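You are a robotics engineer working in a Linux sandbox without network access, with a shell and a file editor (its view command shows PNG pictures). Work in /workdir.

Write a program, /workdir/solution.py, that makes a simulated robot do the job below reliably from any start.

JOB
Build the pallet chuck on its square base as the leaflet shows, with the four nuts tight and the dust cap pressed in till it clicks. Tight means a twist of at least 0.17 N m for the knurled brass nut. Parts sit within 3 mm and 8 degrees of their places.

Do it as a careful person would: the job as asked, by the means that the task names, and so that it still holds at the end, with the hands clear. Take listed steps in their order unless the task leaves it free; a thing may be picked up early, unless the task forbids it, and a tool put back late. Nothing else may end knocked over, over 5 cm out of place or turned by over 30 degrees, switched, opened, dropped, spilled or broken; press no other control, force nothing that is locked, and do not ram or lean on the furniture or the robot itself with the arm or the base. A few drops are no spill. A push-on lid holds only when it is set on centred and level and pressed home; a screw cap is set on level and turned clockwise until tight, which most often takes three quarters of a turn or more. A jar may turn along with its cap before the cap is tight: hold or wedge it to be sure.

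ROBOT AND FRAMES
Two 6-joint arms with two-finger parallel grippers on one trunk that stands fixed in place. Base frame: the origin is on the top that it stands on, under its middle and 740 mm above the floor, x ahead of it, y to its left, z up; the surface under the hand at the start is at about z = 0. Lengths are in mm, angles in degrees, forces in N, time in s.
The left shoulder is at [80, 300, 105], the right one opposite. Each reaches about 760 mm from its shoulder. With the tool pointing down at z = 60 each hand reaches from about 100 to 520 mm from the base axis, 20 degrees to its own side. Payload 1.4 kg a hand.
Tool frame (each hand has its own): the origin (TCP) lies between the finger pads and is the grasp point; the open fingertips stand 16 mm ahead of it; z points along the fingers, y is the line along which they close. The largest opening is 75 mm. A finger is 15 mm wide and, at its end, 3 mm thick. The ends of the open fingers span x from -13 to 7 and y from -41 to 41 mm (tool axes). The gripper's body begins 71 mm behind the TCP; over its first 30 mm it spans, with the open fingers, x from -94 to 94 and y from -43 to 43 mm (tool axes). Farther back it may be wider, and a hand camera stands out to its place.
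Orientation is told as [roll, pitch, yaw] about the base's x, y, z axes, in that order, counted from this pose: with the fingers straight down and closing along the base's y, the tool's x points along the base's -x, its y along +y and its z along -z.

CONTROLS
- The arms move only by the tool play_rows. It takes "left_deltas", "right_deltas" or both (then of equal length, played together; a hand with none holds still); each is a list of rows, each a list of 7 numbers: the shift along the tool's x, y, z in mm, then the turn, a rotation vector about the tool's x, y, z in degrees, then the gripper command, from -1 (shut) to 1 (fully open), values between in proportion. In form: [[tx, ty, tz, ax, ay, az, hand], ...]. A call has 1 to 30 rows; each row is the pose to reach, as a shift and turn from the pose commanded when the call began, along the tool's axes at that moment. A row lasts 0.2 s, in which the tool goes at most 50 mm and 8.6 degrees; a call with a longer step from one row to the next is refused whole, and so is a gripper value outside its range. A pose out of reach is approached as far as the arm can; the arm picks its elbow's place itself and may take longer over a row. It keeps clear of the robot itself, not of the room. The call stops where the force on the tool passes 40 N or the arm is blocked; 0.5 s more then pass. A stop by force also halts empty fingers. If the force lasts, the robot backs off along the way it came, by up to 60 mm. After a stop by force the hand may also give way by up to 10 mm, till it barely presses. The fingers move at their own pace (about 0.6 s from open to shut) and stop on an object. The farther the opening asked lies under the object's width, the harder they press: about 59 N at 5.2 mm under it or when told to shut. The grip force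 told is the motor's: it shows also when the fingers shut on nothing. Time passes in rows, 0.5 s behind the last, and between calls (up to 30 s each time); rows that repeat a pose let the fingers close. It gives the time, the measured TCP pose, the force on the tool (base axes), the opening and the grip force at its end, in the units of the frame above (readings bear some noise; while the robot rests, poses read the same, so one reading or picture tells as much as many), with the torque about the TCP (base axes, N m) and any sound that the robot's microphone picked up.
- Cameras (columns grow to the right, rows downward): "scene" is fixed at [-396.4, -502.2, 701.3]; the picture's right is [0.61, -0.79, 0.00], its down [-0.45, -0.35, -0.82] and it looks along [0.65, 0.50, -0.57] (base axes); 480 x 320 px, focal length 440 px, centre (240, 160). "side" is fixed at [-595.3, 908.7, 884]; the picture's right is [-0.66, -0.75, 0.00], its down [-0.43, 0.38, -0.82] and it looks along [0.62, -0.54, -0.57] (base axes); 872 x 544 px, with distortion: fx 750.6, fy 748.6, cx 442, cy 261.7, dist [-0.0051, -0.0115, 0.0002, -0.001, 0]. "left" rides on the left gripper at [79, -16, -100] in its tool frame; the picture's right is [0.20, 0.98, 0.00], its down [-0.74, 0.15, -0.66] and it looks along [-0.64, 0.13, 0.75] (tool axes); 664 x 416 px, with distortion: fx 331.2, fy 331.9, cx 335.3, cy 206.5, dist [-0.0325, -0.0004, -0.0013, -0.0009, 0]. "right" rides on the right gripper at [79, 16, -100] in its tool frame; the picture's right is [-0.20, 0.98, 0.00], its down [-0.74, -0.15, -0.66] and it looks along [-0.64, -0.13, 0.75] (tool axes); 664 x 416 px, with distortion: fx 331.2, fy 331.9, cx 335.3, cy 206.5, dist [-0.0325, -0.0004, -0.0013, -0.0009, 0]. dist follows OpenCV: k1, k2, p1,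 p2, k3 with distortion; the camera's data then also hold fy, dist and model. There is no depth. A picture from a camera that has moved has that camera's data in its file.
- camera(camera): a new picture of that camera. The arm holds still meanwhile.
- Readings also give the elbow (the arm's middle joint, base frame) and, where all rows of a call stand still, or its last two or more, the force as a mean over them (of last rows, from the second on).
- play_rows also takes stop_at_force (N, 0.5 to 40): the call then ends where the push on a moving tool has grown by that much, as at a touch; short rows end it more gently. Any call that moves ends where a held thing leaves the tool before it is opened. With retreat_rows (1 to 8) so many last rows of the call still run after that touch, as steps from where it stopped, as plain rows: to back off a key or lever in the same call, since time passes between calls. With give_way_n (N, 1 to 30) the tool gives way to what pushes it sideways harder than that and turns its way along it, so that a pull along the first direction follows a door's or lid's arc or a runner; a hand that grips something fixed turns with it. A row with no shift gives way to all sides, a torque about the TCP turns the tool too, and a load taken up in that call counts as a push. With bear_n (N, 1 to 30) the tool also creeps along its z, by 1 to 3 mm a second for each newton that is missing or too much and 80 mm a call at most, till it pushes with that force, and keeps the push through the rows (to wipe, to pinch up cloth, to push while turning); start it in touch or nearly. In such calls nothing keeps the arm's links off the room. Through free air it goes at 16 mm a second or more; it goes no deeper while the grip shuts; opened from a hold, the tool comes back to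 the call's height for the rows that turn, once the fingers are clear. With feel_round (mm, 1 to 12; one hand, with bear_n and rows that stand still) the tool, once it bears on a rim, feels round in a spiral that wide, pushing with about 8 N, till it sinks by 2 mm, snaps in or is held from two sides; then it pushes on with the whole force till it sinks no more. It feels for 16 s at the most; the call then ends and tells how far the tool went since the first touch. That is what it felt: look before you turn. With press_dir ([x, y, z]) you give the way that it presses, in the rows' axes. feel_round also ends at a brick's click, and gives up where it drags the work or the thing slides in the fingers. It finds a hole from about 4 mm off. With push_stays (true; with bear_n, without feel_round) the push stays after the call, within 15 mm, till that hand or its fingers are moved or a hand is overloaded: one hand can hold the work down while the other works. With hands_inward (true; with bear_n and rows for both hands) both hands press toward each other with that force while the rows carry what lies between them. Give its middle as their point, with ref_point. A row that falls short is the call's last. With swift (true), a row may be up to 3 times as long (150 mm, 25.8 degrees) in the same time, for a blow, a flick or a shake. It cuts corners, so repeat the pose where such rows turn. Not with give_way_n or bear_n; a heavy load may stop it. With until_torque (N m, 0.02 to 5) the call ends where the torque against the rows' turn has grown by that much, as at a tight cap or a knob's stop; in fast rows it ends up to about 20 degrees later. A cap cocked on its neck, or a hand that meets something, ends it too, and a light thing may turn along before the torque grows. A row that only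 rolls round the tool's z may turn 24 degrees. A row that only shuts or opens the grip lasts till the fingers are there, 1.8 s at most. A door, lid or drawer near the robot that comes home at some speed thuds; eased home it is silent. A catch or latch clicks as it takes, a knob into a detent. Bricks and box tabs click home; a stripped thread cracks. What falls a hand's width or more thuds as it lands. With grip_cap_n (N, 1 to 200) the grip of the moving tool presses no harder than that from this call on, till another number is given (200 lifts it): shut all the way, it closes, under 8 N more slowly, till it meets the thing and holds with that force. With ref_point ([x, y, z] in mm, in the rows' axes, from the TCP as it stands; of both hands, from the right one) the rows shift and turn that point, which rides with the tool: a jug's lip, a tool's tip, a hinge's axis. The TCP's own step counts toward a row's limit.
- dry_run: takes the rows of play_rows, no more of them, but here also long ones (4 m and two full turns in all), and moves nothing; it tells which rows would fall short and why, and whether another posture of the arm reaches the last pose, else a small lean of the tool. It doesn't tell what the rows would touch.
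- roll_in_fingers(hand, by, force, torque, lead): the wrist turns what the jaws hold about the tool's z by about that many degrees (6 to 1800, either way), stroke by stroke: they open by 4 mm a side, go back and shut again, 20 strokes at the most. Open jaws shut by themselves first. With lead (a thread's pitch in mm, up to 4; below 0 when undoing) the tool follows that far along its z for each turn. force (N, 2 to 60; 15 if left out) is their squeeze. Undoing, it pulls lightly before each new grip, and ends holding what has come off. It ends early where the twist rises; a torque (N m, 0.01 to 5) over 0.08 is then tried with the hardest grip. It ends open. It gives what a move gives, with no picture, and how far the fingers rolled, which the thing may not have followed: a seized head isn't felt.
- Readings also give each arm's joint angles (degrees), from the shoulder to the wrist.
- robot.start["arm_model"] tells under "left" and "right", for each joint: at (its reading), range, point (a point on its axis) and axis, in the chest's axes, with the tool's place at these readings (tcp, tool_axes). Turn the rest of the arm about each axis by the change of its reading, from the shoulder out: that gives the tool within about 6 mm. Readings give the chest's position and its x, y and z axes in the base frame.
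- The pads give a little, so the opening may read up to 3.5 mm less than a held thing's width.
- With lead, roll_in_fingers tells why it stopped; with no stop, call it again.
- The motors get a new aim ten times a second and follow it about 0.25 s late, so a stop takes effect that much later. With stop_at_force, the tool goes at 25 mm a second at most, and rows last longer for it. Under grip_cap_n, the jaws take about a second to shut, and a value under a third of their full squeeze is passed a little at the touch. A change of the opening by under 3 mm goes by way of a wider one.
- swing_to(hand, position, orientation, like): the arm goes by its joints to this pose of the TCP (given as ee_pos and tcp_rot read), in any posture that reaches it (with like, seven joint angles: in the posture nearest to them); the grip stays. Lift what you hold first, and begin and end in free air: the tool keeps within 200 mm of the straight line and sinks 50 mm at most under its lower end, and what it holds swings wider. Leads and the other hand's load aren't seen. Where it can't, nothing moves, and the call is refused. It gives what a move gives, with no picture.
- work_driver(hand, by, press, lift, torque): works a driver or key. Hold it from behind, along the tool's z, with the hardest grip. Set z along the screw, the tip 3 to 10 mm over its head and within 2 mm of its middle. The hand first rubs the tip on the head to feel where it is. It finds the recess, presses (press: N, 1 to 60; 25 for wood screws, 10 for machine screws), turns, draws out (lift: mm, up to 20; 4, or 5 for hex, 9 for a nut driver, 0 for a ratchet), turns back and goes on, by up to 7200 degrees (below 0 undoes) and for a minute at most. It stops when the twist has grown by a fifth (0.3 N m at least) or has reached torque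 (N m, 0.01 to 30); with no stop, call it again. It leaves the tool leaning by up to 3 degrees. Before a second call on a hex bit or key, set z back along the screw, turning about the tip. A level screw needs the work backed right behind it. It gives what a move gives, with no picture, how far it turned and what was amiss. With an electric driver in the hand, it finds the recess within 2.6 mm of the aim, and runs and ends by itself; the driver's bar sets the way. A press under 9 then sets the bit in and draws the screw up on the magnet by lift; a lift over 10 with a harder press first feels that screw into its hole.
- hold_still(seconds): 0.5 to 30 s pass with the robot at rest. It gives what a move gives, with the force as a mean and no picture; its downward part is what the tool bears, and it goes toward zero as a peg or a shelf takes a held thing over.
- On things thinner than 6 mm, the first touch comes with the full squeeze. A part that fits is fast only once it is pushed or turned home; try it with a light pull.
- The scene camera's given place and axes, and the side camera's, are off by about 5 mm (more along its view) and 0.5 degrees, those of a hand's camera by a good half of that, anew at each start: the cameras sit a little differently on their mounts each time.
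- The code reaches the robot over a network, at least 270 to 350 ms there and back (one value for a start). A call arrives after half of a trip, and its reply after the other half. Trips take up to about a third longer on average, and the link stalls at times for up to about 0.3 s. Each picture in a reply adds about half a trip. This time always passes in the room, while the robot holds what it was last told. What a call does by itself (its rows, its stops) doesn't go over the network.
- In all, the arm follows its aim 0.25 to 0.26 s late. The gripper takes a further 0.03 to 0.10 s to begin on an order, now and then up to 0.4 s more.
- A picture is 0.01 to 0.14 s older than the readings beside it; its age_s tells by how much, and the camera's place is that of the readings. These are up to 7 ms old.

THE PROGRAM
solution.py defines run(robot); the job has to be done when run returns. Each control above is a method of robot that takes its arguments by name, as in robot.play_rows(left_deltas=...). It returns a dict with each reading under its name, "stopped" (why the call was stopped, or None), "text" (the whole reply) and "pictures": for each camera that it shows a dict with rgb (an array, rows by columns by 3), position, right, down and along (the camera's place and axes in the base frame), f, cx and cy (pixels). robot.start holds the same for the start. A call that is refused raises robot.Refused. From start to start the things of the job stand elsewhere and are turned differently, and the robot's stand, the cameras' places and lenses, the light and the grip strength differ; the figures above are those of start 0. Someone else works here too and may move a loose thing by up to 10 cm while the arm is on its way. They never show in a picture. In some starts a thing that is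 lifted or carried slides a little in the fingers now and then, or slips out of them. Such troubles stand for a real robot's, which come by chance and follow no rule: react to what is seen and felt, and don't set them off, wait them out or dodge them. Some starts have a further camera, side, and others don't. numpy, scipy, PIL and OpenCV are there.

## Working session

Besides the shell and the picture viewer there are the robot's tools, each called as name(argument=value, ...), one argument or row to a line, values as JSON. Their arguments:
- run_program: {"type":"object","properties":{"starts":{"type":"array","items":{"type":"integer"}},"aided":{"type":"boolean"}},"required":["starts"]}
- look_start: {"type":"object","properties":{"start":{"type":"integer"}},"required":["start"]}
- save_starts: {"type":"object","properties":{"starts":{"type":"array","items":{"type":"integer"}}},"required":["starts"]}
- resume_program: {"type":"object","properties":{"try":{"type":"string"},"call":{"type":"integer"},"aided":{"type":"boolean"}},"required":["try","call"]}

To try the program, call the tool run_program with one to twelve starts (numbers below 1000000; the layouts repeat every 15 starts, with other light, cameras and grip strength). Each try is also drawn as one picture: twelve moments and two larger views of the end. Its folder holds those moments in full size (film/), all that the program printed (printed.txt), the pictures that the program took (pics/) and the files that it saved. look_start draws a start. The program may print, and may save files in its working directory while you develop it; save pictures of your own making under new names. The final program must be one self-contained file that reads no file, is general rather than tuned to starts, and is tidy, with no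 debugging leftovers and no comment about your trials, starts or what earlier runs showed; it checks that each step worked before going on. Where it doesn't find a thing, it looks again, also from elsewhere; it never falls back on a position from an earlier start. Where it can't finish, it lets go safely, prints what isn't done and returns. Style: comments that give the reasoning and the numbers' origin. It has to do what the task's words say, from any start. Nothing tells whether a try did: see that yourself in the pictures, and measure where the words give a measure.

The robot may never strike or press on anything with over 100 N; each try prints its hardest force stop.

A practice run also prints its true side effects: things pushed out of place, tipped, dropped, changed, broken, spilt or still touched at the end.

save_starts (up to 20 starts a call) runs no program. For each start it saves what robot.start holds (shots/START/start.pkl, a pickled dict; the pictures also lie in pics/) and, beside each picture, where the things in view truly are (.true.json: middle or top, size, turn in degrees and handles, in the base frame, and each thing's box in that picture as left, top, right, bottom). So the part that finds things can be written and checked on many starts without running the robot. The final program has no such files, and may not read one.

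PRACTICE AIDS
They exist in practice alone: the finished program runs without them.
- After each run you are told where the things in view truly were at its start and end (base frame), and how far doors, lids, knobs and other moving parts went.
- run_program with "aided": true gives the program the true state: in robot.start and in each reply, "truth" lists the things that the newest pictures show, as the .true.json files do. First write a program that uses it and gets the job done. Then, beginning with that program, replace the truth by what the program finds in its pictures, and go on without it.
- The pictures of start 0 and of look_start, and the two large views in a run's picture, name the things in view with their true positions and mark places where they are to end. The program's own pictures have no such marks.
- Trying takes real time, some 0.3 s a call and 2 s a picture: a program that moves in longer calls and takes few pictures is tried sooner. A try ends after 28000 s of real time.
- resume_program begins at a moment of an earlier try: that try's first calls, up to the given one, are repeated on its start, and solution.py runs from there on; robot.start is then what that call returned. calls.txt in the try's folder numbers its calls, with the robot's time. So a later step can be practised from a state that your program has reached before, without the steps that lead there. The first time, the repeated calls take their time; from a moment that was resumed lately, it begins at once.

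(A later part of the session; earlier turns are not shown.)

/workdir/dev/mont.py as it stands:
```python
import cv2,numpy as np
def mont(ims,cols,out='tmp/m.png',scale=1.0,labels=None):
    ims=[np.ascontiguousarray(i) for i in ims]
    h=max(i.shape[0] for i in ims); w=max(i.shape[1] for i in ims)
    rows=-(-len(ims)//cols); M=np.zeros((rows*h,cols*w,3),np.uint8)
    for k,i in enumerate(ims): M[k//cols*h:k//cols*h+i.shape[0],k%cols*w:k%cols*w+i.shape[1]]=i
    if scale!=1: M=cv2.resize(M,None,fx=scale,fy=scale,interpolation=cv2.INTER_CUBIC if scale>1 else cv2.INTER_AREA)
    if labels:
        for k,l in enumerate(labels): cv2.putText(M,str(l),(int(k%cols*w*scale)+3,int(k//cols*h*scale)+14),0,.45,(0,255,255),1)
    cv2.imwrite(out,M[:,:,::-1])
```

run_program(
  starts=[90,91,92,93,94,95,96,97,98,99,100,101],
)

```text
start 90: the program ran to its end; ended at 1679 s after 1031 calls; force stops 0; side effects: none; picture: runs/025_start90/film.png
truly, at the start (base frame, mm): square chuck base middle [332.0, 98.0, 41.0], turned -91.0 degrees; yellow die spring middle [188.0, 47.0, 13.0], turned -55.0 degrees; yellow die spring middle [77.0, 147.0, 13.0], turned -102.0 degrees; yellow die spring middle [117.0, 111.0, 13.0], turned -55.0 degrees; yellow die spring middle [359.0, 386.0, 13.0], turned -73.0 degrees; yellow die spring middle [470.0, 451.0, 13.0], turned -109.0 degrees; yellow die spring middle [455.0, 87.0, 13.0], turned -1.0 degrees; red seal middle [181.0, 436.0, 14.0], turned -92.0 degrees; chuck barrel middle [433.0, 233.0, 17.0], turned -95.0 degrees; steel piston middle [468.0, 378.0, 13.0], turned -98.0 degrees; brass ball cage middle [402.0, 556.0, 9.0], turned -68.0 degrees; teal chuck cover middle [422.0, -79.0, 13.0], turned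 -96.0 degrees; steel key block middle [144.0, 4.0, 14.0], turned 21.0 degrees; steel key block middle [229.0, -130.0, 14.0], turned -128.0 degrees; steel key block middle [181.0, -208.0, 14.0], turned 63.0 degrees; steel key block middle [305.0, -119.0, 14.0], turned 90.0 degrees
truly, at the end (base frame, mm): square chuck base middle [332.0, 98.0, 41.0], turned -92.0 degrees; yellow die spring middle [319.0, 87.0, 35.0], turned -57.0 degrees; yellow die spring middle [320.0, 109.0, 35.0], turned -73.0 degrees; yellow die spring middle [339.0, 120.0, 35.0], turned -29.0 degrees; yellow die spring middle [338.0, 76.0, 35.0], turned -171.0 degrees; yellow die spring middle [357.0, 86.0, 35.0], turned 89.0 degrees; red seal middle [338.0, 98.0, 24.0], turned 155.0 degrees; chuck barrel middle [339.0, 98.0, 43.0], turned -165.0 degrees; steel piston middle [339.0, 97.0, 59.0], turned -141.0 degrees; brass ball cage middle [339.0, 98.0, 66.0], turned -135.0 degrees; teal chuck cover middle [339.0, 98.0, 72.0], turned -92.0 degrees; steel key block middle [337.0, 53.0, 77.0], turned -92.0 degrees; steel key block middle [294.0, 99.0, 77.0], turned -2.0 degrees; steel key block middle [340.0, 143.0, 77.0], turned 88.0 degrees; steel key block middle [384.0, 96.0, 77.0], turned 178.0 degrees; knurled brass nut middle [389.0, 44.0, 77.0], turned -165.0 degrees
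UNDONE []

start 91: the program ran to its end; ended at 1990 s after 1125 calls; force stops 0; side effects: none; picture: runs/025_start91/film.png
truly, at the start (base frame, mm): square chuck base middle [343.0, 50.0, 41.0], turned -90.0 degrees; yellow die spring middle [397.0, 155.0, 13.0], turned 163.0 degrees; yellow die spring middle [333.0, -79.0, 13.0], turned 66.0 degrees; yellow die spring middle [191.0, 302.0, 13.0], turned 164.0 degrees; yellow die spring middle [205.0, 61.0, 13.0], turned -20.0 degrees; yellow die spring middle [191.0, 101.0, 13.0], turned 168.0 degrees; yellow die spring middle [354.0, 425.0, 13.0], turned -21.0 degrees; red seal middle [248.0, 397.0, 14.0], turned -92.0 degrees; chuck barrel middle [395.0, 254.0, 17.0], turned 3.0 degrees; steel piston middle [558.0, 360.0, 13.0], turned -177.0 degrees; brass ball cage middle [444.0, 418.0, 9.0], turned -27.0 degrees; teal chuck cover middle [427.0, -117.0, 13.0], turned -91.0 degrees; steel key block middle [241.0, -229.0, 14.0], turned 172.0 degrees; steel key block middle [167.0, -292.0, 14.0], turned 133.0 degrees; steel key block middle [154.0, -164.0, 14.0], turned -79.0 degrees; steel key block middle [171.0, 1.0, 14.0], turned 32.0 degrees
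truly, at the end (base frame, mm): square chuck base middle [344.0, 50.0, 41.0], turned -90.0 degrees; yellow die spring middle [369.0, 61.0, 35.0], turned 147.0 degrees; yellow die spring middle [350.0, 28.0, 34.0], turned 96.0 degrees; yellow die spring middle [331.0, 61.0, 35.0], turned 87.0 degrees; yellow die spring middle [331.0, 39.0, 35.0], turned -22.0 degrees; yellow die spring middle [350.0, 72.0, 35.0], turned -176.0 degrees; yellow die spring middle [369.0, 39.0, 34.0], turned -136.0 degrees; red seal middle [350.0, 50.0, 24.0], turned -164.0 degrees; chuck barrel middle [350.0, 50.0, 43.0], turned -61.0 degrees; steel piston middle [350.0, 49.0, 59.0], turned 133.0 degrees; brass ball cage middle [350.0, 49.0, 66.0], turned -122.0 degrees; teal chuck cover middle [351.0, 50.0, 72.0], turned -90.0 degrees; steel key block middle [350.0, 5.0, 77.0], turned -90.0 degrees; steel key block middle [395.0, 50.0, 77.0], turned 0.0 degrees; steel key block middle [305.0, 50.0, 77.0], turned 180.0 degrees; steel key block middle [351.0, 95.0, 77.0], turned 90.0 degrees
Trying again: the left arm stopped: TEST DROP.
Trying again: the left arm stopped: TEST DROP.
Trying again: the left arm stopped: TEST DROP.
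Trying again: the left arm stopped: stopped in row 9 (left hand): the held thing left the tool; the commanded pose is now the measured one.
UNDONE []

start 92: the program ran to its end; ended at 1227 s after 496 calls; force stops 0; side effects: none; picture: runs/025_start92/film.png
truly, at the start (base frame, mm): square chuck base middle [309.0, 73.0, 41.0], turned -87.0 degrees; yellow die spring middle [334.0, 530.0, 13.0], turned -168.0 degrees; yellow die spring middle [253.0, 403.0, 13.0], turned -15.0 degrees; yellow die spring middle [254.0, -170.0, 13.0], turned 127.0 degrees; yellow die spring middle [203.0, 347.0, 13.0], turned 149.0 degrees; yellow die spring middle [207.0, 78.0, 13.0], turned 115.0 degrees; yellow die spring middle [247.0, -58.0, 13.0], turned 145.0 degrees; red seal middle [348.0, 402.0, 14.0], turned -87.0 degrees; chuck barrel middle [412.0, 259.0, 17.0], turned -158.0 degrees; steel piston middle [476.0, 403.0, 13.0], turned -138.0 degrees; brass ball cage middle [179.0, 256.0, 9.0], turned -31.0 degrees; teal chuck cover middle [423.0, -118.0, 13.0], turned 88.0 degrees; steel key block middle [450.0, -19.0, 14.0], turned 128.0 degrees; steel key block middle [315.0, -30.0, 14.0], turned 149.0 degrees; steel key block middle [304.0, -99.0, 14.0], turned 39.0 degrees; steel key block middle [308.0, -344.0, 14.0], turned -66.0 degrees
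truly, at the end (base frame, mm): square chuck base middle [309.0, 73.0, 41.0], turned -87.0 degrees; yellow die spring middle [334.0, 85.0, 35.0], turned 91.0 degrees; yellow die spring middle [315.0, 96.0, 35.0], turned -87.0 degrees; yellow die spring middle [335.0, 63.0, 35.0], turned 115.0 degrees; yellow die spring middle [296.0, 83.0, 35.0], turned 61.0 degrees; yellow die spring middle [297.0, 61.0, 35.0], turned 115.0 degrees; yellow die spring middle [317.0, 51.0, 35.0], turned 179.0 degrees; red seal middle [316.0, 73.0, 24.0], turned -103.0 degrees; chuck barrel middle [381.0, 165.0, 49.0], turned 159.0 degrees; steel piston middle [476.0, 403.0, 13.0], turned -138.0 degrees; brass ball cage middle [179.0, 256.0, 9.0], turned -31.0 degrees; teal chuck cover middle [423.0, -118.0, 13.0], turned 88.0 degrees; steel key block middle [450.0, -19.0, 14.0], turned 128.0 degrees; steel key block middle [315.0, -30.0, 14.0], turned 149.0 degrees; steel key block middle [304.0, -99.0, 14.0], turned 39.0 degrees; steel key block middle [308.0, -344.0, 14.0], turned -66.0 degrees
Trying again: the left arm stopped: TEST DROP.
Trying again: the left arm stopped: TEST DROP.
Leaving out a view: the right arm has no clear way.
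Leaving out a view: the right arm has no clear way.
Leaving out a view: the right arm has no clear way.
Giving up: a barrel is nowhere to be seen.
UNDONE ['barrel not fitted', 'piston not fitted', 'ball cage not fitted', 'cover not fitted', 'nut not fitted', 'key block not fitted', 'dust cap not fitted']

start 93: the program ran to its end; ended at 1622 s after 844 calls; force stops 0; side effects: none; picture: runs/025_start93/film.png
truly, at the start (base frame, mm): square chuck base middle [274.0, -49.0, 41.0], turned 89.0 degrees; yellow die spring middle [158.0, 39.0, 13.0], turned 137.0 degrees; yellow die spring middle [291.0, 42.0, 13.0], turned -135.0 degrees; yellow die spring middle [381.0, -14.0, 13.0], turned 23.0 degrees; yellow die spring middle [417.0, -54.0, 13.0], turned -116.0 degrees; red seal middle [238.0, 280.0, 14.0], turned -114.0 degrees; chuck barrel middle [486.0, 321.0, 17.0], turned 174.0 degrees; steel piston middle [446.0, 109.0, 13.0], turned -75.0 degrees; brass ball cage middle [384.0, 290.0, 9.0], turned -69.0 degrees; teal chuck cover middle [443.0, -175.0, 13.0], turned 90.0 degrees; steel key block middle [265.0, -245.0, 14.0], turned 24.0 degrees; steel key block middle [278.0, -330.0, 14.0], turned 75.0 degrees; steel key block middle [340.0, -496.0, 14.0], turned 44.0 degrees; steel key block middle [470.0, -425.0, 14.0], turned 77.0 degrees; knurled brass nut middle [101.0, -39.0, 7.0], turned -108.0 degrees; knurled brass nut middle [281.0, -192.0, 7.0], turned -135.0 degrees
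truly, at the end (base frame, mm): square chuck base middle [274.0, -49.0, 41.0], turned 89.0 degrees; yellow die spring middle [249.0, -60.0, 35.0], turned 105.0 degrees; yellow die spring middle [267.0, -71.0, 35.0], turned -167.0 degrees; yellow die spring middle [287.0, -39.0, 34.0], turned -175.0 degrees; red seal middle [268.0, -49.0, 24.0], turned 167.0 degrees; chuck barrel middle [268.0, -49.0, 43.0], turned 81.0 degrees; steel piston middle [269.0, -49.0, 59.0], turned -88.0 degrees; brass ball cage middle [268.0, -49.0, 66.0], turned -144.0 degrees; teal chuck cover middle [268.0, -50.0, 72.0], turned 89.0 degrees; steel key block middle [313.0, -50.0, 77.0], turned 0.0 degrees; steel key block middle [269.0, -5.0, 77.0], turned 89.0 degrees; steel key block middle [267.0, -95.0, 77.0], turned 89.0 degrees; steel key block middle [223.0, -49.0, 77.0], turned 179.0 degrees; knurled brass nut middle [321.0, 2.0, 77.0], turned 175.0 degrees; knurled brass nut middle [319.0, -102.0, 77.0], turned -147.0 degrees; knurled brass nut middle [217.0, 3.0, 77.0], turned -136.0 degrees
Trying again: the barrel is not where it was.
Trying again: the right arm stopped: TEST DROP.
Trying again: the right arm stopped: TEST DROP.
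UNDONE []

start 94: the program ran to its end; ended at 874 s after 456 calls; force stops 0; side effects: none; picture: runs/025_start94/film.png
truly, at the start (base frame, mm): square chuck base middle [347.0, 25.0, 41.0], turned -91.0 degrees; yellow die spring middle [189.0, 153.0, 13.0], turned 38.0 degrees; yellow die spring middle [204.0, 29.0, 13.0], turned -113.0 degrees; yellow die spring middle [457.0, 304.0, 13.0], turned 96.0 degrees; yellow die spring middle [231.0, 118.0, 13.0], turned 79.0 degrees; yellow die spring middle [318.0, 319.0, 13.0], turned -42.0 degrees; yellow die spring middle [456.0, 127.0, 13.0], turned 16.0 degrees; red seal middle [224.0, 389.0, 14.0], turned -91.0 degrees; chuck barrel middle [424.0, 211.0, 17.0], turned -16.0 degrees; steel piston middle [239.0, 512.0, 13.0], turned 56.0 degrees; brass ball cage middle [400.0, 502.0, 9.0], turned -68.0 degrees; teal chuck cover middle [408.0, -132.0, 13.0], turned -89.0 degrees; steel key block middle [621.0, -305.0, 14.0], turned -30.0 degrees; steel key block middle [476.0, -327.0, 14.0], turned -72.0 degrees; steel key block middle [218.0, -251.0, 14.0], turned 65.0 degrees; steel key block middle [294.0, -154.0, 14.0], turned -28.0 degrees
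truly, at the end (base frame, mm): square chuck base middle [347.0, 25.0, 41.0], turned -91.0 degrees; yellow die spring middle [335.0, 36.0, 35.0], turned 37.0 degrees; yellow die spring middle [354.0, 47.0, 35.0], turned 76.0 degrees; yellow die spring middle [334.0, 14.0, 35.0], turned -101.0 degrees; yellow die spring middle [372.0, 14.0, 35.0], turned 32.0 degrees; red seal middle [354.0, 24.0, 24.0], turned -121.0 degrees; chuck barrel middle [354.0, 25.0, 43.0], turned -48.0 degrees; steel piston middle [354.0, 25.0, 59.0], turned 55.0 degrees; brass ball cage middle [400.0, 502.0, 9.0], turned -68.0 degrees; teal chuck cover middle [408.0, -132.0, 13.0], turned -89.0 degrees; steel key block middle [621.0, -305.0, 14.0], turned -30.0 degrees; steel key block middle [476.0, -327.0, 14.0], turned -72.0 degrees; steel key block middle [218.0, -251.0, 14.0], turned 65.0 degrees; steel key block middle [294.0, -154.0, 14.0], turned -28.0 degrees; knurled brass nut middle [243.0, 68.0, 7.0], turned -12.0 degrees; knurled brass nut middle [236.0, -305.0, 7.0], turned -151.0 degrees
Trying again: the piston does not show in its place.
Trying again: the hand does not get to the piston.
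Trying again: the hand does not get to the piston.
Trying again: the hand does not get to the piston.
Trying again: the hand does not get to the piston.
Trying again: the hand does not get to the piston.
Trying again: the hand does not get to the piston.
Trying again: the hand does not get to the piston.
Giving up: the hand does not get to the piston.
UNDONE ['piston not fitted', 'ball cage not fitted', 'cover not fitted', 'nut not fitted', 'key block not fitted', 'dust cap not fitted']

start 95: the program ran to its end; ended at 1111 s after 503 calls; force stops 0; side effects: none; picture: runs/025_start95/film.png
truly, at the start (base frame, mm): square chuck base middle [318.0, 128.0, 41.0], turned 3.0 degrees; yellow die spring middle [259.0, 414.0, 13.0], turned 156.0 degrees; yellow die spring middle [417.0, 130.0, 13.0], turned 34.0 degrees; yellow die spring middle [138.0, 224.0, 13.0], turned 75.0 degrees; yellow die spring middle [367.0, 348.0, 13.0], turned -162.0 degrees; yellow die spring middle [189.0, 333.0, 13.0], turned 20.0 degrees; yellow die spring middle [486.0, 405.0, 13.0], turned 135.0 degrees; red seal middle [378.0, 487.0, 14.0], turned -58.0 degrees; chuck barrel middle [386.0, 271.0, 17.0], turned -89.0 degrees; steel piston middle [580.0, 430.0, 13.0], turned 106.0 degrees; brass ball cage middle [162.0, 424.0, 9.0], turned 163.0 degrees; teal chuck cover middle [373.0, -44.0, 13.0], turned -172.0 degrees; steel key block middle [218.0, -122.0, 14.0], turned -137.0 degrees; steel key block middle [539.0, -141.0, 14.0], turned 50.0 degrees; steel key block middle [219.0, 151.0, 14.0], turned 38.0 degrees; steel key block middle [274.0, -221.0, 14.0], turned -137.0 degrees
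truly, at the end (base frame, mm): square chuck base middle [318.0, 127.0, 41.0], turned 3.0 degrees; yellow die spring middle [316.0, 141.0, 38.0], turned 93.0 degrees; yellow die spring middle [296.0, 133.0, 35.0], turned 10.0 degrees; yellow die spring middle [307.0, 114.0, 35.0], turned 79.0 degrees; yellow die spring middle [306.0, 153.0, 35.0], turned 80.0 degrees; yellow die spring middle [299.0, 205.0, 13.0], turned -40.0 degrees; yellow die spring middle [327.0, 154.0, 35.0], turned 47.0 degrees; red seal middle [317.0, 134.0, 24.0], turned -138.0 degrees; chuck barrel middle [386.0, 271.0, 17.0], turned -89.0 degrees; steel piston middle [580.0, 430.0, 13.0], turned 106.0 degrees; brass ball cage middle [162.0, 424.0, 9.0], turned 163.0 degrees; teal chuck cover middle [373.0, -44.0, 13.0], turned -172.0 degrees; steel key block middle [218.0, -122.0, 14.0], turned -137.0 degrees; steel key block middle [539.0, -141.0, 14.0], turned 50.0 degrees; steel key block middle [219.0, 151.0, 14.0], turned 38.0 degrees; steel key block middle [274.0, -221.0, 14.0], turned -137.0 degrees
Trying again: the left arm stopped: TEST DROP.
Trying again: the left arm stopped: TEST DROP.
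Trying again: the spring is not where it was.
Leaving out a view: the right arm has no clear way.
Giving up: a spring is nowhere to be seen.
UNDONE ['spring not fitted', 'barrel not fitted', 'piston not fitted', 'ball cage not fitted', 'cover not fitted', 'nut not fitted', 'key block not fitted', 'dust cap not fitted']

start 96: the program ran to its end; ended at 1725 s after 952 calls; force stops 0; side effects: none; picture: runs/025_start96/film.png
truly, at the start (base frame, mm): square chuck base middle [262.0, 91.0, 41.0], turned 10.0 degrees; yellow die spring middle [295.0, 544.0, 13.0], turned -172.0 degrees; yellow die spring middle [388.0, 140.0, 13.0], turned -101.0 degrees; yellow die spring middle [485.0, 127.0, 13.0], turned 132.0 degrees; yellow die spring middle [455.0, 7.0, 13.0], turned 139.0 degrees; yellow die spring middle [347.0, 290.0, 13.0], turned -7.0 degrees; yellow die spring middle [214.0, 299.0, 13.0], turned 121.0 degrees; red seal middle [199.0, 434.0, 14.0], turned -91.0 degrees; chuck barrel middle [438.0, 309.0, 17.0], turned 154.0 degrees; steel piston middle [507.0, 522.0, 13.0], turned -24.0 degrees; brass ball cage middle [396.0, 510.0, 9.0], turned -75.0 degrees; teal chuck cover middle [325.0, -87.0, 13.0], turned -102.0 degrees; steel key block middle [220.0, -147.0, 14.0], turned 74.0 degrees; steel key block middle [424.0, -75.0, 14.0], turned -91.0 degrees; steel key block middle [131.0, -229.0, 14.0], turned 133.0 degrees; steel key block middle [160.0, -176.0, 14.0], turned 34.0 degrees
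truly, at the end (base frame, mm): square chuck base middle [262.0, 91.0, 41.0], turned 10.0 degrees; yellow die spring middle [268.0, 118.0, 35.0], turned 125.0 degrees; yellow die spring middle [276.0, 80.0, 34.0], turned -92.0 degrees; yellow die spring middle [254.0, 77.0, 35.0], turned 173.0 degrees; yellow die spring middle [239.0, 93.0, 35.0], turned -39.0 degrees; yellow die spring middle [247.0, 114.0, 35.0], turned 55.0 degrees; red seal middle [261.0, 97.0, 24.0], turned -173.0 degrees; chuck barrel middle [261.0, 97.0, 43.0], turned 122.0 degrees; steel piston middle [262.0, 97.0, 59.0], turned -103.0 degrees; brass ball cage middle [261.0, 97.0, 66.0], turned -166.0 degrees; teal chuck cover middle [261.0, 96.0, 72.0], turned -80.0 degrees; steel key block middle [269.0, 52.0, 77.0], turned 100.0 degrees; steel key block middle [217.0, 89.0, 77.0], turned -170.0 degrees; steel key block middle [306.0, 105.0, 77.0], turned -170.0 degrees; steel key block middle [253.0, 141.0, 77.0], turned 100.0 degrees; knurled brass nut middle [201.0, 139.0, 77.0], turned 170.0 degrees
Trying again: the left arm stopped: TEST DROP.
Trying again: the right arm has no clear way.
Trying again: the right arm has no clear way.
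Trying again: the key block does not show in its place.
UNDONE []

start 97: the program ran to its end; ended at 1917 s after 1100 calls; force stops 0; side effects: none; picture: runs/025_start97/film.png
truly, at the start (base frame, mm): square chuck base middle [412.0, -245.0, 41.0], turned 13.0 degrees; yellow die spring middle [397.0, 69.0, 13.0], turned 136.0 degrees; yellow die spring middle [457.0, 83.0, 13.0], turned 120.0 degrees; yellow die spring middle [516.0, -22.0, 13.0], turned -162.0 degrees; yellow die spring middle [414.0, -120.0, 13.0], turned 115.0 degrees; yellow die spring middle [290.0, -263.0, 13.0], turned -145.0 degrees; yellow die spring middle [270.0, 83.0, 13.0], turned 7.0 degrees; red seal middle [170.0, 79.0, 14.0], turned -93.0 degrees; chuck barrel middle [416.0, -39.0, 17.0], turned -84.0 degrees; steel piston middle [161.0, -198.0, 13.0], turned -165.0 degrees; brass ball cage middle [41.0, -105.0, 9.0], turned 111.0 degrees; teal chuck cover middle [416.0, -421.0, 13.0], turned -91.0 degrees; steel key block middle [294.0, -623.0, 14.0], turned -14.0 degrees; steel key block middle [226.0, -454.0, 14.0], turned -88.0 degrees; steel key block middle [275.0, -415.0, 14.0], turned 138.0 degrees; steel key block middle [293.0, -479.0, 14.0], turned -69.0 degrees
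truly, at the end (base frame, mm): square chuck base middle [412.0, -245.0, 41.0], turned 13.0 degrees; yellow die spring middle [417.0, -217.0, 35.0], turned -147.0 degrees; yellow die spring middle [432.0, -234.0, 35.0], turned 157.0 degrees; yellow die spring middle [425.0, -254.0, 35.0], turned 167.0 degrees; yellow die spring middle [395.0, -222.0, 35.0], turned 98.0 degrees; yellow die spring middle [389.0, -243.0, 35.0], turned -148.0 degrees; yellow die spring middle [404.0, -259.0, 35.0], turned -71.0 degrees; red seal middle [410.0, -238.0, 24.0], turned -126.0 degrees; chuck barrel middle [410.0, -238.0, 43.0], turned -66.0 degrees; steel piston middle [410.0, -238.0, 59.0], turned -158.0 degrees; brass ball cage middle [411.0, -238.0, 66.0], turned -18.0 degrees; teal chuck cover middle [410.0, -238.0, 72.0], turned -77.0 degrees; steel key block middle [401.0, -194.0, 77.0], turned 103.0 degrees; steel key block middle [420.0, -282.0, 77.0], turned -77.0 degrees; steel key block middle [367.0, -248.0, 77.0], turned -167.0 degrees; steel key block middle [454.0, -228.0, 77.0], turned 13.0 degrees
Trying again: the seal does not show in its place.
Trying again: the right arm stopped: TEST DROP.
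Trying again: the right arm stopped: TEST DROP.
Trying again: the right arm stopped: stopped in row 10 (right hand): the held thing left the tool; the commanded pose is now the measured one.
UNDONE []

start 98: the program ran to its end; ended at 1721 s after 940 calls; force stops 0; side effects: none; picture: runs/025_start98/film.png
truly, at the start (base frame, mm): square chuck base middle [380.0, 65.0, 41.0], turned 89.0 degrees; yellow die spring middle [259.0, 21.0, 13.0], turned -49.0 degrees; yellow die spring middle [99.0, 155.0, 13.0], turned 38.0 degrees; yellow die spring middle [184.0, 285.0, 13.0], turned 112.0 degrees; yellow die spring middle [495.0, 58.0, 13.0], turned -76.0 degrees; yellow die spring middle [211.0, 13.0, 13.0], turned -148.0 degrees; yellow die spring middle [181.0, 198.0, 13.0], turned 142.0 degrees; red seal middle [265.0, 407.0, 14.0], turned -105.0 degrees; chuck barrel middle [408.0, 224.0, 17.0], turned -162.0 degrees; steel piston middle [422.0, 352.0, 13.0], turned 12.0 degrees; brass ball cage middle [370.0, 436.0, 9.0], turned 108.0 degrees; teal chuck cover middle [437.0, -91.0, 13.0], turned -92.0 degrees; steel key block middle [347.0, -371.0, 14.0], turned 145.0 degrees; steel key block middle [244.0, -231.0, 14.0], turned 91.0 degrees; steel key block middle [524.0, -228.0, 14.0], turned 178.0 degrees; steel key block middle [115.0, -178.0, 14.0], turned 7.0 degrees
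truly, at the end (base frame, mm): square chuck base middle [380.0, 65.0, 41.0], turned 89.0 degrees; yellow die spring middle [373.0, 43.0, 35.0], turned -20.0 degrees; yellow die spring middle [374.0, 86.0, 35.0], turned 37.0 degrees; yellow die spring middle [354.0, 54.0, 35.0], turned 21.0 degrees; yellow die spring middle [392.0, 53.0, 35.0], turned -46.0 degrees; yellow die spring middle [393.0, 75.0, 35.0], turned -119.0 degrees; yellow die spring middle [354.0, 76.0, 35.0], turned 125.0 degrees; red seal middle [374.0, 65.0, 24.0], turned -172.0 degrees; chuck barrel middle [373.0, 65.0, 43.0], turned -144.0 degrees; steel piston middle [374.0, 65.0, 59.0], turned -28.0 degrees; brass ball cage middle [373.0, 65.0, 66.0], turned 60.0 degrees; teal chuck cover middle [374.0, 64.0, 72.0], turned -91.0 degrees; steel key block middle [373.0, 19.0, 77.0], turned -91.0 degrees; steel key block middle [329.0, 65.0, 77.0], turned -1.0 degrees; steel key block middle [375.0, 109.0, 77.0], turned -91.0 degrees; steel key block middle [419.0, 63.0, 77.0], turned 179.0 degrees
Trying again: the left arm stopped: TEST DROP.
Trying again: the left arm stopped: TEST DROP.
Trying again: the left arm stopped: TEST DROP.
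UNDONE []

start 99: the program ran to its end; ended at 2298 s after 1330 calls; force stops 0; side effects: none; picture: runs/025_start99/film.png
truly, at the start (base frame, mm): square chuck base middle [335.0, -156.0, 41.0], turned -89.0 degrees; yellow die spring middle [193.0, -39.0, 13.0], turned 33.0 degrees; yellow die spring middle [187.0, 65.0, 13.0], turned -178.0 degrees; yellow die spring middle [210.0, -230.0, 13.0], turned -169.0 degrees; yellow die spring middle [137.0, -94.0, 13.0], turned 169.0 degrees; yellow die spring middle [173.0, 0.0, 13.0], turned 39.0 degrees; yellow die spring middle [205.0, 263.0, 13.0], turned 40.0 degrees; red seal middle [288.0, 163.0, 14.0], turned -72.0 degrees; chuck barrel middle [399.0, 6.0, 17.0], turned -135.0 degrees; steel piston middle [458.0, 177.0, 13.0], turned 4.0 degrees; brass ball cage middle [66.0, 101.0, 9.0], turned -4.0 degrees; teal chuck cover middle [427.0, -317.0, 13.0], turned -92.0 degrees; steel key block middle [91.0, -571.0, 14.0], turned 149.0 degrees; steel key block middle [289.0, -435.0, 14.0], turned 49.0 degrees; steel key block middle [295.0, -288.0, 14.0], turned -20.0 degrees; steel key block middle [171.0, -464.0, 14.0], turned -49.0 degrees
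truly, at the end (base frame, mm): square chuck base middle [336.0, -156.0, 41.0], turned -90.0 degrees; yellow die spring middle [342.0, -178.0, 35.0], turned 17.0 degrees; yellow die spring middle [323.0, -167.0, 35.0], turned -154.0 degrees; yellow die spring middle [323.0, -145.0, 35.0], turned 110.0 degrees; yellow die spring middle [342.0, -134.0, 35.0], turned -4.0 degrees; yellow die spring middle [361.0, -145.0, 35.0], turned -50.0 degrees; red seal middle [342.0, -156.0, 24.0], turned -14.0 degrees; chuck barrel middle [342.0, -156.0, 43.0], turned -160.0 degrees; steel piston middle [342.0, -156.0, 59.0], turned -34.0 degrees; brass ball cage middle [342.0, -156.0, 66.0], turned 13.0 degrees; teal chuck cover middle [342.0, -156.0, 72.0], turned -90.0 degrees; steel key block middle [387.0, -156.0, 80.0], turned -180.0 degrees; steel key block middle [343.0, -201.0, 77.0], turned 90.0 degrees; steel key block middle [297.0, -157.0, 77.0], turned 0.0 degrees; steel key block middle [342.0, -111.0, 77.0], turned 90.0 degrees; knurled brass nut middle [394.0, -103.0, 77.0], turned -69.0 degrees
Trying again: the right arm stopped: TEST DROP.
Trying again: the key block is not where it was.
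Leaving out a view: the right arm does not reach that far.
Leaving out a view: the right arm does not reach that far.
Leaving out a view: the right arm does not reach that far.
Leaving out a view: the right arm does not reach that far.
Leaving out a view: the right arm does not reach that far.
Leaving out a view: the right arm does not reach that far.
Leaving out a view: the right arm does not reach that far.
Leaving out a view: the right arm does not reach that far.
Leaving out a view: the right arm does not reach that far.
Leaving out a view: the left arm does not reach that far.
Giving up: a key block is nowhere to be seen.
UNDONE ['key block not fitted', 'dust cap not fitted']

start 100: the program ran to its end; ended at 1880 s after 1105 calls; force stops 0; side effects: none; picture: runs/025_start100/film.png
truly, at the start (base frame, mm): square chuck base middle [372.0, 151.0, 41.0], turned -94.0 degrees; yellow die spring middle [529.0, 417.0, 13.0], turned -1.0 degrees; yellow die spring middle [173.0, 356.0, 13.0], turned 146.0 degrees; yellow die spring middle [302.0, -28.0, 13.0], turned -92.0 degrees; yellow die spring middle [488.0, 163.0, 13.0], turned -144.0 degrees; yellow die spring middle [342.0, 266.0, 13.0], turned 16.0 degrees; yellow die spring middle [481.0, 239.0, 13.0], turned 161.0 degrees; red seal middle [297.0, 509.0, 14.0], turned -122.0 degrees; chuck barrel middle [179.0, 148.0, 17.0], turned 36.0 degrees; steel piston middle [443.0, 317.0, 13.0], turned 4.0 degrees; brass ball cage middle [521.0, 480.0, 9.0], turned -64.0 degrees; teal chuck cover middle [421.0, -19.0, 13.0], turned -178.0 degrees; steel key block middle [215.0, -107.0, 14.0], turned 31.0 degrees; steel key block middle [478.0, -184.0, 14.0], turned 163.0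 degrees; steel key block middle [241.0, -199.0, 14.0], turned -91.0 degrees; steel key block middle [196.0, -256.0, 14.0], turned -57.0 degrees
truly, at the end (base frame, mm): square chuck base middle [372.0, 151.0, 41.0], turned -94.0 degrees; yellow die spring middle [376.0, 129.0, 35.0], turned 38.0 degrees; yellow die spring middle [358.0, 141.0, 35.0], turned -62.0 degrees; yellow die spring middle [379.0, 172.0, 35.0], turned -103.0 degrees; yellow die spring middle [360.0, 162.0, 35.0], turned -4.0 degrees; yellow die spring middle [398.0, 160.0, 35.0], turned 73.0 degrees; red seal middle [377.0, 150.0, 24.0], turned 157.0 degrees; chuck barrel middle [378.0, 151.0, 43.0], turned 63.0 degrees; steel piston middle [378.0, 151.0, 59.0], turned -22.0 degrees; teal chuck cover middle [378.0, 150.0, 72.0], turned 176.0 degrees; steel key block middle [333.0, 153.0, 77.0], turned 176.0 degrees; steel key block middle [375.0, 105.0, 77.0], turned -94.0 degrees; steel key block middle [423.0, 147.0, 77.0], turned -4.0 degrees; steel key block middle [381.0, 195.0, 77.0], turned -94.0 degrees; knurled brass nut middle [433.0, 199.0, 77.0], turned 150.0 degrees; knurled brass nut middle [330.0, 206.0, 77.0], turned 42.0 degrees
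Trying again: the left arm stopped: TEST DROP.
Trying again: the nut has slid down its stud, so it is upside down.
Trying again: the right arm stopped: TEST DROP.
UNDONE []

start 101: the program ran to its end; ended at 894 s after 445 calls; force stops 0; side effects: none; picture: runs/025_start101/film.png
truly, at the start (base frame, mm): square chuck base middle [372.0, -168.0, 41.0], turned 179.0 degrees; yellow die spring middle [472.0, -62.0, 13.0], turned 14.0 degrees; yellow die spring middle [407.0, -37.0, 13.0], turned 175.0 degrees; yellow die spring middle [132.0, -54.0, 13.0], turned 104.0 degrees; yellow die spring middle [256.0, -135.0, 13.0], turned -116.0 degrees; yellow die spring middle [56.0, 64.0, 13.0], turned 107.0 degrees; red seal middle [266.0, 215.0, 14.0], turned -104.0 degrees; chuck barrel middle [176.0, -180.0, 17.0], turned -6.0 degrees; steel piston middle [424.0, 26.0, 13.0], turned -166.0 degrees; brass ball cage middle [514.0, 175.0, 9.0], turned 122.0 degrees; teal chuck cover middle [441.0, -334.0, 13.0], turned -88.0 degrees; steel key block middle [473.0, -604.0, 14.0], turned -76.0 degrees; steel key block middle [146.0, -275.0, 14.0], turned -99.0 degrees; steel key block middle [159.0, -377.0, 14.0], turned 177.0 degrees; steel key block middle [518.0, -506.0, 14.0], turned -98.0 degrees; knurled brass nut middle [336.0, -346.0, 7.0], turned 62.0 degrees
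truly, at the end (base frame, mm): square chuck base middle [372.0, -168.0, 41.0], turned 179.0 degrees; yellow die spring middle [383.0, -194.0, 35.0], turned -63.0 degrees; yellow die spring middle [362.0, -155.0, 35.0], turned 158.0 degrees; yellow die spring middle [350.0, -174.0, 35.0], turned 59.0 degrees; yellow die spring middle [361.0, -193.0, 35.0], turned -144.0 degrees; yellow die spring middle [394.0, -175.0, 35.0], turned 106.0 degrees; red seal middle [373.0, -174.0, 24.0], turned -129.0 degrees; chuck barrel middle [373.0, -175.0, 43.0], turned 17.0 degrees; steel piston middle [373.0, -174.0, 59.0], turned 103.0 degrees; brass ball cage middle [514.0, 175.0, 9.0], turned 122.0 degrees; teal chuck cover middle [441.0, -334.0, 13.0], turned -88.0 degrees; steel key block middle [473.0, -604.0, 14.0], turned -76.0 degrees; steel key block middle [146.0, -275.0, 14.0], turned -99.0 degrees; steel key block middle [159.0, -377.0, 14.0], turned 177.0 degrees; steel key block middle [518.0, -506.0, 14.0], turned -98.0 degrees; knurled brass nut middle [336.0, -346.0, 7.0], turned 62.0 degrees
Trying again: the seal does not show in its place.
Trying again: the piston does not show in its place.
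Trying again: the hand does not get to the piston.
Trying again: the hand does not get to the piston.
Trying again: the hand does not get to the piston.
Trying again: the hand does not get to the piston.
Trying again: the fingers missed the piston.
Trying again: the hand does not get to the piston.
Trying again: the hand does not get to the piston.
Giving up: the hand does not get to the piston.
UNDONE ['piston not fitted', 'ball cage not fitted', 'cover not fitted', 'nut not fitted', 'key block not fitted', 'dust cap not fitted']
```

```bash
cd /workdir; for s in 94 101; do echo "== $s"; awk '/PLAN piston/{c++} c>=1 && c<=2' runs/025_start$s/log.txt | cut -c1-150 | head -60; done; for d in runs/025*; do tail -1 $d/log.txt; done
```

```text
== 94
318 PLAN piston 15.48 15.48 True left [239. 510.7] 0.00 28
320 pick 0.55 0.97 [-1.3 0.7 0. 0.1 -0.1 0. ]
322 pick 0.55 0.92 [-0.1 -0.8 0.8 0.2 -0.1 -0. ]
324 grip [ 0.4 -0. 1.6 0.1 0. -0. ] lag[0.5 0.1 1.2] F[1. 0. 0.] w26.8
326 held 0.52 0.74 0.51 [ 0.1 0.1 -0.1 0.7 -1.4 -0.1]
328 held 0.53 0.75 0.53 [ 0.1 0. -0.1 -0.1 0.3 -0. ]
328 base 0.68 0.44 [-0.2 -1.4 0.3 0.1 0.4 0.4]
330 held 0.58 0.75 0.58 [ 0.1 -0. -0.1 0.1 0.3 0. ]
330 base 0.71 0.44 [-0.1 0.7 -0.3 -0. -0. -0.1]
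334 above 62.22 [ 0.2 -0.1] lag[ -0.2 2.3 -10.1] F[ 1. -1. -3.] w26.8
335 down 58.53 [ 0.2 -0.4] lag[ 0.1 2. -9.8] F[ 1. -1. -3.] w26.8
336 down 55.34 [-0.4 0.1] lag[-0.6 1.7 -9. ] F[ 1. -2. -2.] w26.8
337 down 52.26 [-0.1 0.4] lag[-1.2 2. -8. ] F[ 1. -1. -2.] w26.8
338 down 50.66 [-0.1 -0.1] lag[-1.5 1.8 -5.7] F[-1. 0. -4.] w26.8
339 down 47.95 [ 0.2 -0.3] lag[-1.3 1.7 -4.4] F[-0. -0. -1.] w26.8
340 down 47.95 [-0.1 -0.4] lag[-1.2 1.6 -3.5] F[ 2. -1. -0.] w26.8
344 base 0.70 0.78 [-0.4 0.4 -0.2 0. -0.1 -0.1]
344 done 0.60 0.83 [ 0.4 -0.1 3.7 0.9 -1.7 -0.1]
344 TROUBLE the piston does not show in its place [-35.4 32.4 -20.4 -9.9 -3.4 79.5]
351   spot [353. 24.4 59.8] 0.91 0.61 [352.2 24.3 48. ] 177.08
351   spot [269.1 153.7 38. ] 0.20 -0.10 [260.5 139.6 44.3] 171.63
351   spot [263.1 84.7 94. ] 0.24 -0.06 [253.3 85.1 85.6] 175.44
351   spot [503.1 21.7 38. ] 0.46 0.16 [516.5 7.3 47.2] 144.63
351   spot [503.1 -44.3 38. ] 0.30 -0.70 [500.9 -66.7 0.7] 40.05
351   spot [497.1 105.7 30. ] 0.29 -0.01 [510.9 104.1 39.5] 137.75
351   spot [ 398.1 -125.3 38. ] 0.47 -0.53 [ 406.4 -133.7 7.3] 168.93
351   spot [374.1 -23.3 78. ] 0.30 0.00 [383.4 -36.3 71.1] 173.01
351   spot [500.1 63.7 30. ] 0.40 0.40 [486.2 59.9 18.2] 139.67
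351   spot [353.1 24.7 62. ] 0.93 0.63 [351.5 25. 48. ] 174.41
351   spot [373.1 14.7 42. ] 0.77 0.47 [359.7 28. 37.3] 152.04
351   spot [368.1 -15.3 17. ] 0.14 0.14 [380.3 -9.6 15.6] 173.29
351   spot [388.1 19.7 12. ] 0.19 -0.11 [375.9 19.8 29. ] 171.57
351 hunt
351 hunt
351 hunt
351 FOUND piston [350.4 25.2 60.3] 174.41
351 RIGHT 82.55 right 43.00 96.99 66.78 [ 199.4 -144.4 33.7]
354 pick 0.50 0.49 [ 1.5 1.5 -0.1 0. -0. -0. ]
356 pick 0.40 0.46 [ 2.5 -1.1 0.4 0. -0. 0. ]
363 TROUBLE the hand does not get to the piston [ 56.5 18.7 10.3 -56.1 -35.3 -53.9]
364 RIGHT 87.10 left 43.00 96.95 66.78 [367.2 277.1 33.7]
367 pick 0.61 0.45 [ 4.4 -1.8 -0.1 0. -0. 0. ]
369 pick 0.45 0.43 [ 0.9 -1.3 -0.1 0. -0. -0. ]
376 TROUBLE the hand does not get to the piston [-53. 9.3 22.8 -62.9 31.4 44.1]
377 RIGHT 109.31 right 20.00 174.21 66.78 [ 208.6 -151.1 25.9]
380 pick 0.84 0.67 [11.4 -1. 0.1 -0. 0. 0. ]
382 pick 0.78 0.74 [ 0.3 -0. 0.3 0. 0. 0. ]
389 TROUBLE the hand does not get to the piston [ 48. 30. -13.2 -30.1 -13.2 -52. ]
390 RIGHT 87.27 left 43.00 96.95 66.78 [382.4 275.9 33.7]
393 pick 0.57 0.44 [11.7 -1.5 0.2 0. -0. -0. ]
396 pick 0.45 0.43 [-0.4 -1.3 -0.1 0. -0. -0. ]
403 TROUBLE the hand does not get to the piston [-36.7 2.1 33.4 -78.3 -19.5 -17.6]
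404 RIGHT 91.86 right 43.00 96.99 66.78 [ 196.6 -153. 33.7]
407 pick 0.45 0.52 [14.8 -0.8 0.6 0. 0. 0. ]
409 pick 0.34 0.43 [ 3.8 -0.7 0. 0. -0. 0. ]
416 TROUBLE the hand does not get to the piston [ 33.5 32.1 -10.8 -25.2 48. 78. ]
417 RIGHT 85.59 right 36.00 97.01 66.78 [ 205.1 -159.5 33.7]
419 pick 0.93 0.89 [-6.6 0.3 -0.4 0. -0. -0. ]
421 pick 0.91 0.89 [ 0.1 -0.8 -0.3 0. -0. -0. ]
428 TROUBLE the hand does not get to the piston [ 26.9 35.5 -5.8 -27.2 41.3 -93.5]
== 101
304 PLAN piston 15.86 15.86 True right [423.3 27. ] 0.00 28
306 pick 0.62 0.94 [2.5 2.4 1.5 0.1 0.2 0. ]
308 pick 0.57 0.93 [-0.5 0.6 0.2 0. 0.2 -0. ]
310 grip [-0.2 0.5 0.1 -0.4 0.1 0.1] lag[-2.1 -2.4 2.9] F[-1. -2. -0.] w26.7
312 held 0.57 0.76 0.56 [-0.1 -0.1 -0.3 -0.4 -1.4 0. ]
314 held 0.66 0.76 0.66 [ 0.1 -0.1 -0.2 0.6 -0. 0.1]
314 base 0.71 0.40 [ 0.1 -1. 0.7 0.1 0.1 -0. ]
318 held 0.60 0.76 0.60 [ 0.1 -0.2 -0.1 0.8 0. 0.2]
318 base 0.68 0.38 [-0. 0.2 -0.4 0.4 -0.1 0.2]
322 above 62.55 [ 0.2 -0.5] lag[ 0.8 -1.4 -5.8] F[-0. -0. -4.] w26.7
323 down 59.77 [1.2 0.3] lag[ 1.4 -0.6 -4.5] F[ 1. 0. -3.] w26.7
324 down 55.19 [-0.5 1. ] lag[ 0.4 0.1 -5.1] F[-0. 0. -2.] w26.7
325 down 52.29 [0. 0.9] lag[ 0.2 -0.1 -3.8] F[-0. 0. -3.] w26.7
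326 down 48.88 [0. 0.3] lag[ 0.1 -0. -3.3] F[-0. -0. -2.] w26.7
327 down 47.37 [ 0.8 -0. ] lag[ 0.3 1.2 -1.7] F[3. 1. 1.] w26.7
331 base 0.70 0.70 [ 0.8 0.7 -0.4 -0. -0.2 0.1]
331 done 0.62 0.86 [-0.1 0. 3.7 1.4 0.4 -0. ]
331 TROUBLE the piston does not show in its place [ 23.7 21.4 -5.3 -19.1 0.1 4.9]
338   spot [ 372.4 -174.8 59.9] 0.92 0.62 [ 371. -176.1 50.6] 177.75
338   spot [ 419.6 -325.2 46. ] 0.24 -0.06 [ 429.1 -328.2 50.9] 141.65
338   spot [518.6 -49.2 30. ] 0.40 0.10 [531.5 -57.1 25.8] 175.25
338   spot [ 518.6 -160.2 30. ] 0.47 0.17 [ 537.5 -143.8 19.8] 176.28
338   spot [ 341.6 -241.2 6. ] 0.10 -0.90 [ 353.2 -224.5 -21. ] 138.11
338   spot [ 515.6 -304.2 94. ] 0.21 -0.09 [ 544.7 -293.7 76.5] 137.25
338   spot [ 452.6 -172.2 86. ] 0.31 0.01 [ 452.9 -164.4 89.4] 175.95
338   spot [ 515.6 -280.2 30. ] 0.53 -0.47 [ 526.2 -268.8 9.3] 38.84
338   spot [ 308.6 -199.2 94. ] 0.27 -0.03 [ 304.2 -185.8 76.1] 139.58
338   spot [ 371.6 -175.2 62. ] 0.89 0.59 [ 369.2 -175.5 52.5] 177.16
338   spot [ 391.6 -175.2 37. ] 0.73 0.43 [ 383.3 -178.8 36.5] 137.35
338   spot [ 336.6 -175.2 12. ] 0.27 0.27 [ 339.1 -181.6 24.6] 135.18
338   spot [ 411.6 -185.2 17. ] 0.16 -0.14 [ 404.1 -181.8 27.4] 140.63
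338 hunt
338 hunt
338 hunt
338 FOUND piston [ 370.7 -175.8 63. ] 177.75
338 RIGHT 84.21 right 43.00 99.48 66.89 [ 235.3 -172.4 33.9]
340 pick 0.63 0.62 [ 4.4 -0.2 0.5 -0.1 0.1 -0. ]
342 pick 0.51 0.62 [ 0.5 0.1 -0.4 -0. -0. 0. ]
349 TROUBLE the hand does not get to the piston [ 20.3 -18.5 49.8 -82. 6.5 5.1]
350 RIGHT 89.46 right 43.00 99.48 66.89 [ 245.2 -173.7 33.9]
352 pick 0.60 0.62 [-0.5 0.4 0.3 -0.1 0.1 -0. ]
354 pick 0.64 0.62 [ 0.2 -0.2 0.1 -0.1 0.1 -0. ]
361 TROUBLE the hand does not get to the piston [ 20.5 -18.4 49.7 -82. 6.3 5. ]
362 RIGHT 94.39 right 43.00 99.48 66.89 [ 245.3 -173.6 33.9]
364 pick 0.62 0.62 [-0.6 0.2 -0.2 -0.1 0.1 -0. ]
366 pick 0.67 0.62 [ 0.3 0. 0.3 -0.1 0.1 -0. ]
373 TROUBLE the hand does not get to the piston [ 20.6 -18.1 49.5 -82.1 6.2 4.9]
374 RIGHT 98.70 right 43.00 99.48 66.89 [ 245.3 -173.4 33.9]
376 pick 0.65 0.62 [-0.3 -0.3 -0.2 -0.1 0.1 -0. ]
378 pick 0.63 0.62 [ 0.5 0.3 0.1 -0. 0.1 -0. ]
385 TROUBLE the hand does not get to the piston [ 20. -18.1 49.6 -82.3 6.5 5.1]
386 RIGHT 101.37 right 20.00 177.64 66.89 [ 185.7 -203. 25.2]
388 pick 0.86 0.79 [ 2.3 -0.5 -0.5 -0.1 -0. 0. ]
390 pick 0.76 0.79 [ 0.4 -0.6 0.1 -0. -0.1 0. ]
398 grip [-6.7 0.2 -4.9 0.2 -1.5 0. ] lag[ 3.1 1.3 14.3] F[-3. -2. 6.] w26.6
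398 TROUBLE the fingers missed the piston [ 23.3 0.9 24.5 -51.8 1.4 4.8]
407   spot [ 372.4 -174.8 59.9] 0.85 0.40 [ 374. -175.4 48.7] 176.58
407   spot [ 441.3 -326.1 30. ] 0.44 -0.56 [ 448.4 -339.3 8.6] 139.64
407   spot [ 309.3 -104.1 78. ] 0.22 -0.08 [305.2 -92.9 80.6] 173.81
407   spot [ 519.3 -308.1 94. ] 0.31 0.01 [ 516.9 -295.2 94.8] 175.67
1105 END real 4685 sim 1880
445 END real 1762 sim 894
1031 END real 4601 sim 1679
1125 END real 4499 sim 1990
496 END real 1935 sim 1226
844 END real 3296 sim 1622
456 END real 1626 sim 874
503 END real 1770 sim 1111
952 END real 3535 sim 1725
1100 END real 4370 sim 1917
940 END real 3547 sim 1721
1330 END real 4865 sim 2298
```

```bash
cd /workdir && cat tmp/sc.py; cat tmp/v1.py; cat tmp/cv.py; cat dev/lib.py
```

```text
import glob,collections,numpy as np,sys
D=collections.defaultdict(list)
for f in [f for r in sys.argv[1:] for f in sorted(glob.glob(f'runs/{r}_*/log.txt'))]:
    kind=None
    for l in open(f,errors='ignore'):
        w=l.split()
        if len(w)<3: continue
        if w[1]=='PLAN': kind=w[2];n=collections.Counter()
        if w[1]=='RIGHT': kind='fallen';n=collections.Counter()
        if w[1] in('pick','held','done'):
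            n[w[1]]+=1;D[kind,w[1],min(n[w[1]],2)].append((float(w[2]),f.split('start')[1].split('/')[0]+':'+w[0]))
for k in sorted(D):
    v=sorted(D[k]);print(*k,len(v),'med',v[len(v)//2][0],'p10',v[len(v)//10][0],' '.join(f'{a}@{b}' for a,b in v[:5]))
import subprocess,cv2,numpy as np,sys
rows=[]
for a in sys.argv[2:]:
    run,*p=a.split(',')
    subprocess.run(['python','dev/show.py',run,*p,*sys.argv[1].split()]);rows.append(cv2.imread('tmp/m.png'))
w=max(r.shape[1] for r in rows);cv2.imwrite('tmp/m.png',np.vstack([np.pad(r,((0,0),(0,w-r.shape[1]),(0,0))) for r in rows]))
import glob,sys,re
for f in [f for r in sys.argv[2:] for f in sorted(glob.glob(f'runs/{r}*/log.txt'))]:
    on=False;o=[]
    for l in open(f,errors='ignore'):
        w=l.split()
        if len(w)<3: continue
        if w[1] in('PLAN','STROKE','RIGHT'):
            on=w[2]==sys.argv[1] and 'True' in w
            if on: o.append(f'\n   {w[0]}:{[x for x in w if x in ("left","right")][0][0]}{float(w[-2]):.0f}')
        if not on: continue
        if w[1]=='above': o.append('|')
        if w[1] in('down','rub'): o.append(('r' if w[1]=='rub' else '')+f'{float(w[2]):.0f}')
        if w[1]=='TROUBLE': o.append('T');on=False
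    print(f.split('start')[1].split('/')[0],*o)
import pickle,glob,sys,time,os
sys.path.insert(0,'/workdir/dev')
from mont import mont
for _f in sorted(glob.glob('/workdir/src/*.py')): exec(compile(open(_f).read(),_f,'exec'))
np.set_printoptions(suppress=True,precision=2,linewidth=200,legacy='1.25')
def readpose(r,h):
    T=shift(*r[h+'_ee_pos']);T[:3,:3]=Rotation.from_euler('xyz',r[h+'_tcp_rot'],degrees=True).as_matrix();return T@DOWN
def campose(p):
    T=shift(*p['position']);T[:3,:3]=Rotation.from_matrix(np.array([p['right'],p['down'],p['along']]).T).as_matrix();return T
def draw(v,items,scale=2,crop=None,mask=False,flip=True):
    im=v.rgb.copy()
    if mask: im[v.open<.5]=im[v.open<.5]//2+np.uint8([0,0,90])
    im=cv2.resize(im,None,fx=scale,fy=scale,interpolation=cv2.INTER_CUBIC);U=[]
    for k,(sh,T) in enumerate(items):
        rows=v.edges(sh,T)[0];uv=(v.project(apply(T,rows[:,:3]))+.5)*scale-.5
        for u in uv: cv2.circle(im,(int(round(u[0])),int(round(u[1]))),1 if scale>2 else 0,[(0,255,0),(255,0,255),(0,255,255)][k%3],-1)
    if crop:
        sh,T=items[0];c=(v.project(apply(T,[0,0,sh.height/2]))*scale).astype(int)
        x=np.clip(c[0]-crop//2,0,im.shape[1]-crop);y=np.clip(c[1]-crop//2,0,im.shape[0]-crop);im=im[y:y+crop,x:x+crop]
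    return im[::-1,::-1]
def truthposes(st,log=()):
    out=[]
    for t in st['truth']+[t for l in log for t in l['c'].get('truth',[])]:
        k=[k for k in KINDS if k.name in t['name']]
        if not k: continue
        k=k[0];T=shift(*t['centre'][:2],k.rests)@turn(z=t['yaw'])@shift(0,6.5*(k is BASE))
        if not any(k is k2 and norm(T[:2,3]-T2[:2,3])<5 for k2,T2 in out): out.append((k,T))
    return out
class _U(pickle.Unpickler):
    def persistent_load(self, p):
        return None if p == 'robot' else globals()[p[1:]] if p[0] == 'c' else KINDS[int(p[1:])] if p[0] == 'k' else KINDS[int(p[1:])].shape
def load(f): return _U(open(f,'rb')).load()
def loadjob(f):
    job=load(f);job.__dict__.setdefault('finds',[]);[a.__dict__.setdefault('caution',0) for a in job.arms];job.clutter=job.distances(6.*job.clutter,6*np.arange(50));job.__dict__.setdefault('trail',[]);return job
def loadtr(f):
    d,items,m=load(f);png=d['png']
    if isinstance(png,str): png=load(os.path.join(os.path.dirname(os.path.dirname(f)),png))[0]['png']
    v=View(dict(rgb=cv2.imdecode(png,1),f=d['focal'][0],fy=d['focal'][1],cx=d['centre'][0]+.5,cy=d['centre'][1]+.5,dist=d['distortion']),d['pose'],m['wood'])
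    v.open=np.float32(np.unpackbits(d['open']).reshape(v.open.shape));return v,items,m
def say(*a): print(*a)
def trace(tag,v,items,fit=None,*more): print(tag,*(np.round([fit.score,fit.shown],2) if fit else ()),*more)
def state(a): return ''
def checkpoint(j): pass
import json
def picview(job,run,f):
    p=json.load(open(f));p['rgb']=cv2.imread(f[:-4]+'png')[...,::-1].copy();h=f.split('_')[-1][:-5];arm=[a for a in job.arms if a.name==h][0]
    best=None
    if not hasattr(arm,'given'):
        st=pickle.load(open('shots/0/start.pkl','rb'));arm.given=inv(readpose(st,h))@campose(st['pictures'][h])
    q=arm.linkage.inverse(campose(p)@inv(arm.given))
    v=View(p,arm.mount,arm.window.wood);v.block_hand(2);v.shot=Shot(arm,q,0);v.pose=v.shot.pose();return v
def picviews(job,run,a,b):
    num=lambda f:int(re.findall(r'(\d+)[_.]',os.path.basename(f))[0])
    calls=[int(l.split()[0]) for l in open(f'runs/{run}/texts.txt') if l.split()[1]=='camera']
    fs=sorted([f for f in glob.glob(f'runs/{run}/pics/*.json') if num(f)>0 and 'true' not in f],key=num)
    return [picview(job,run,f) for f,c in zip(fs,calls) if a<=c<=b]
```

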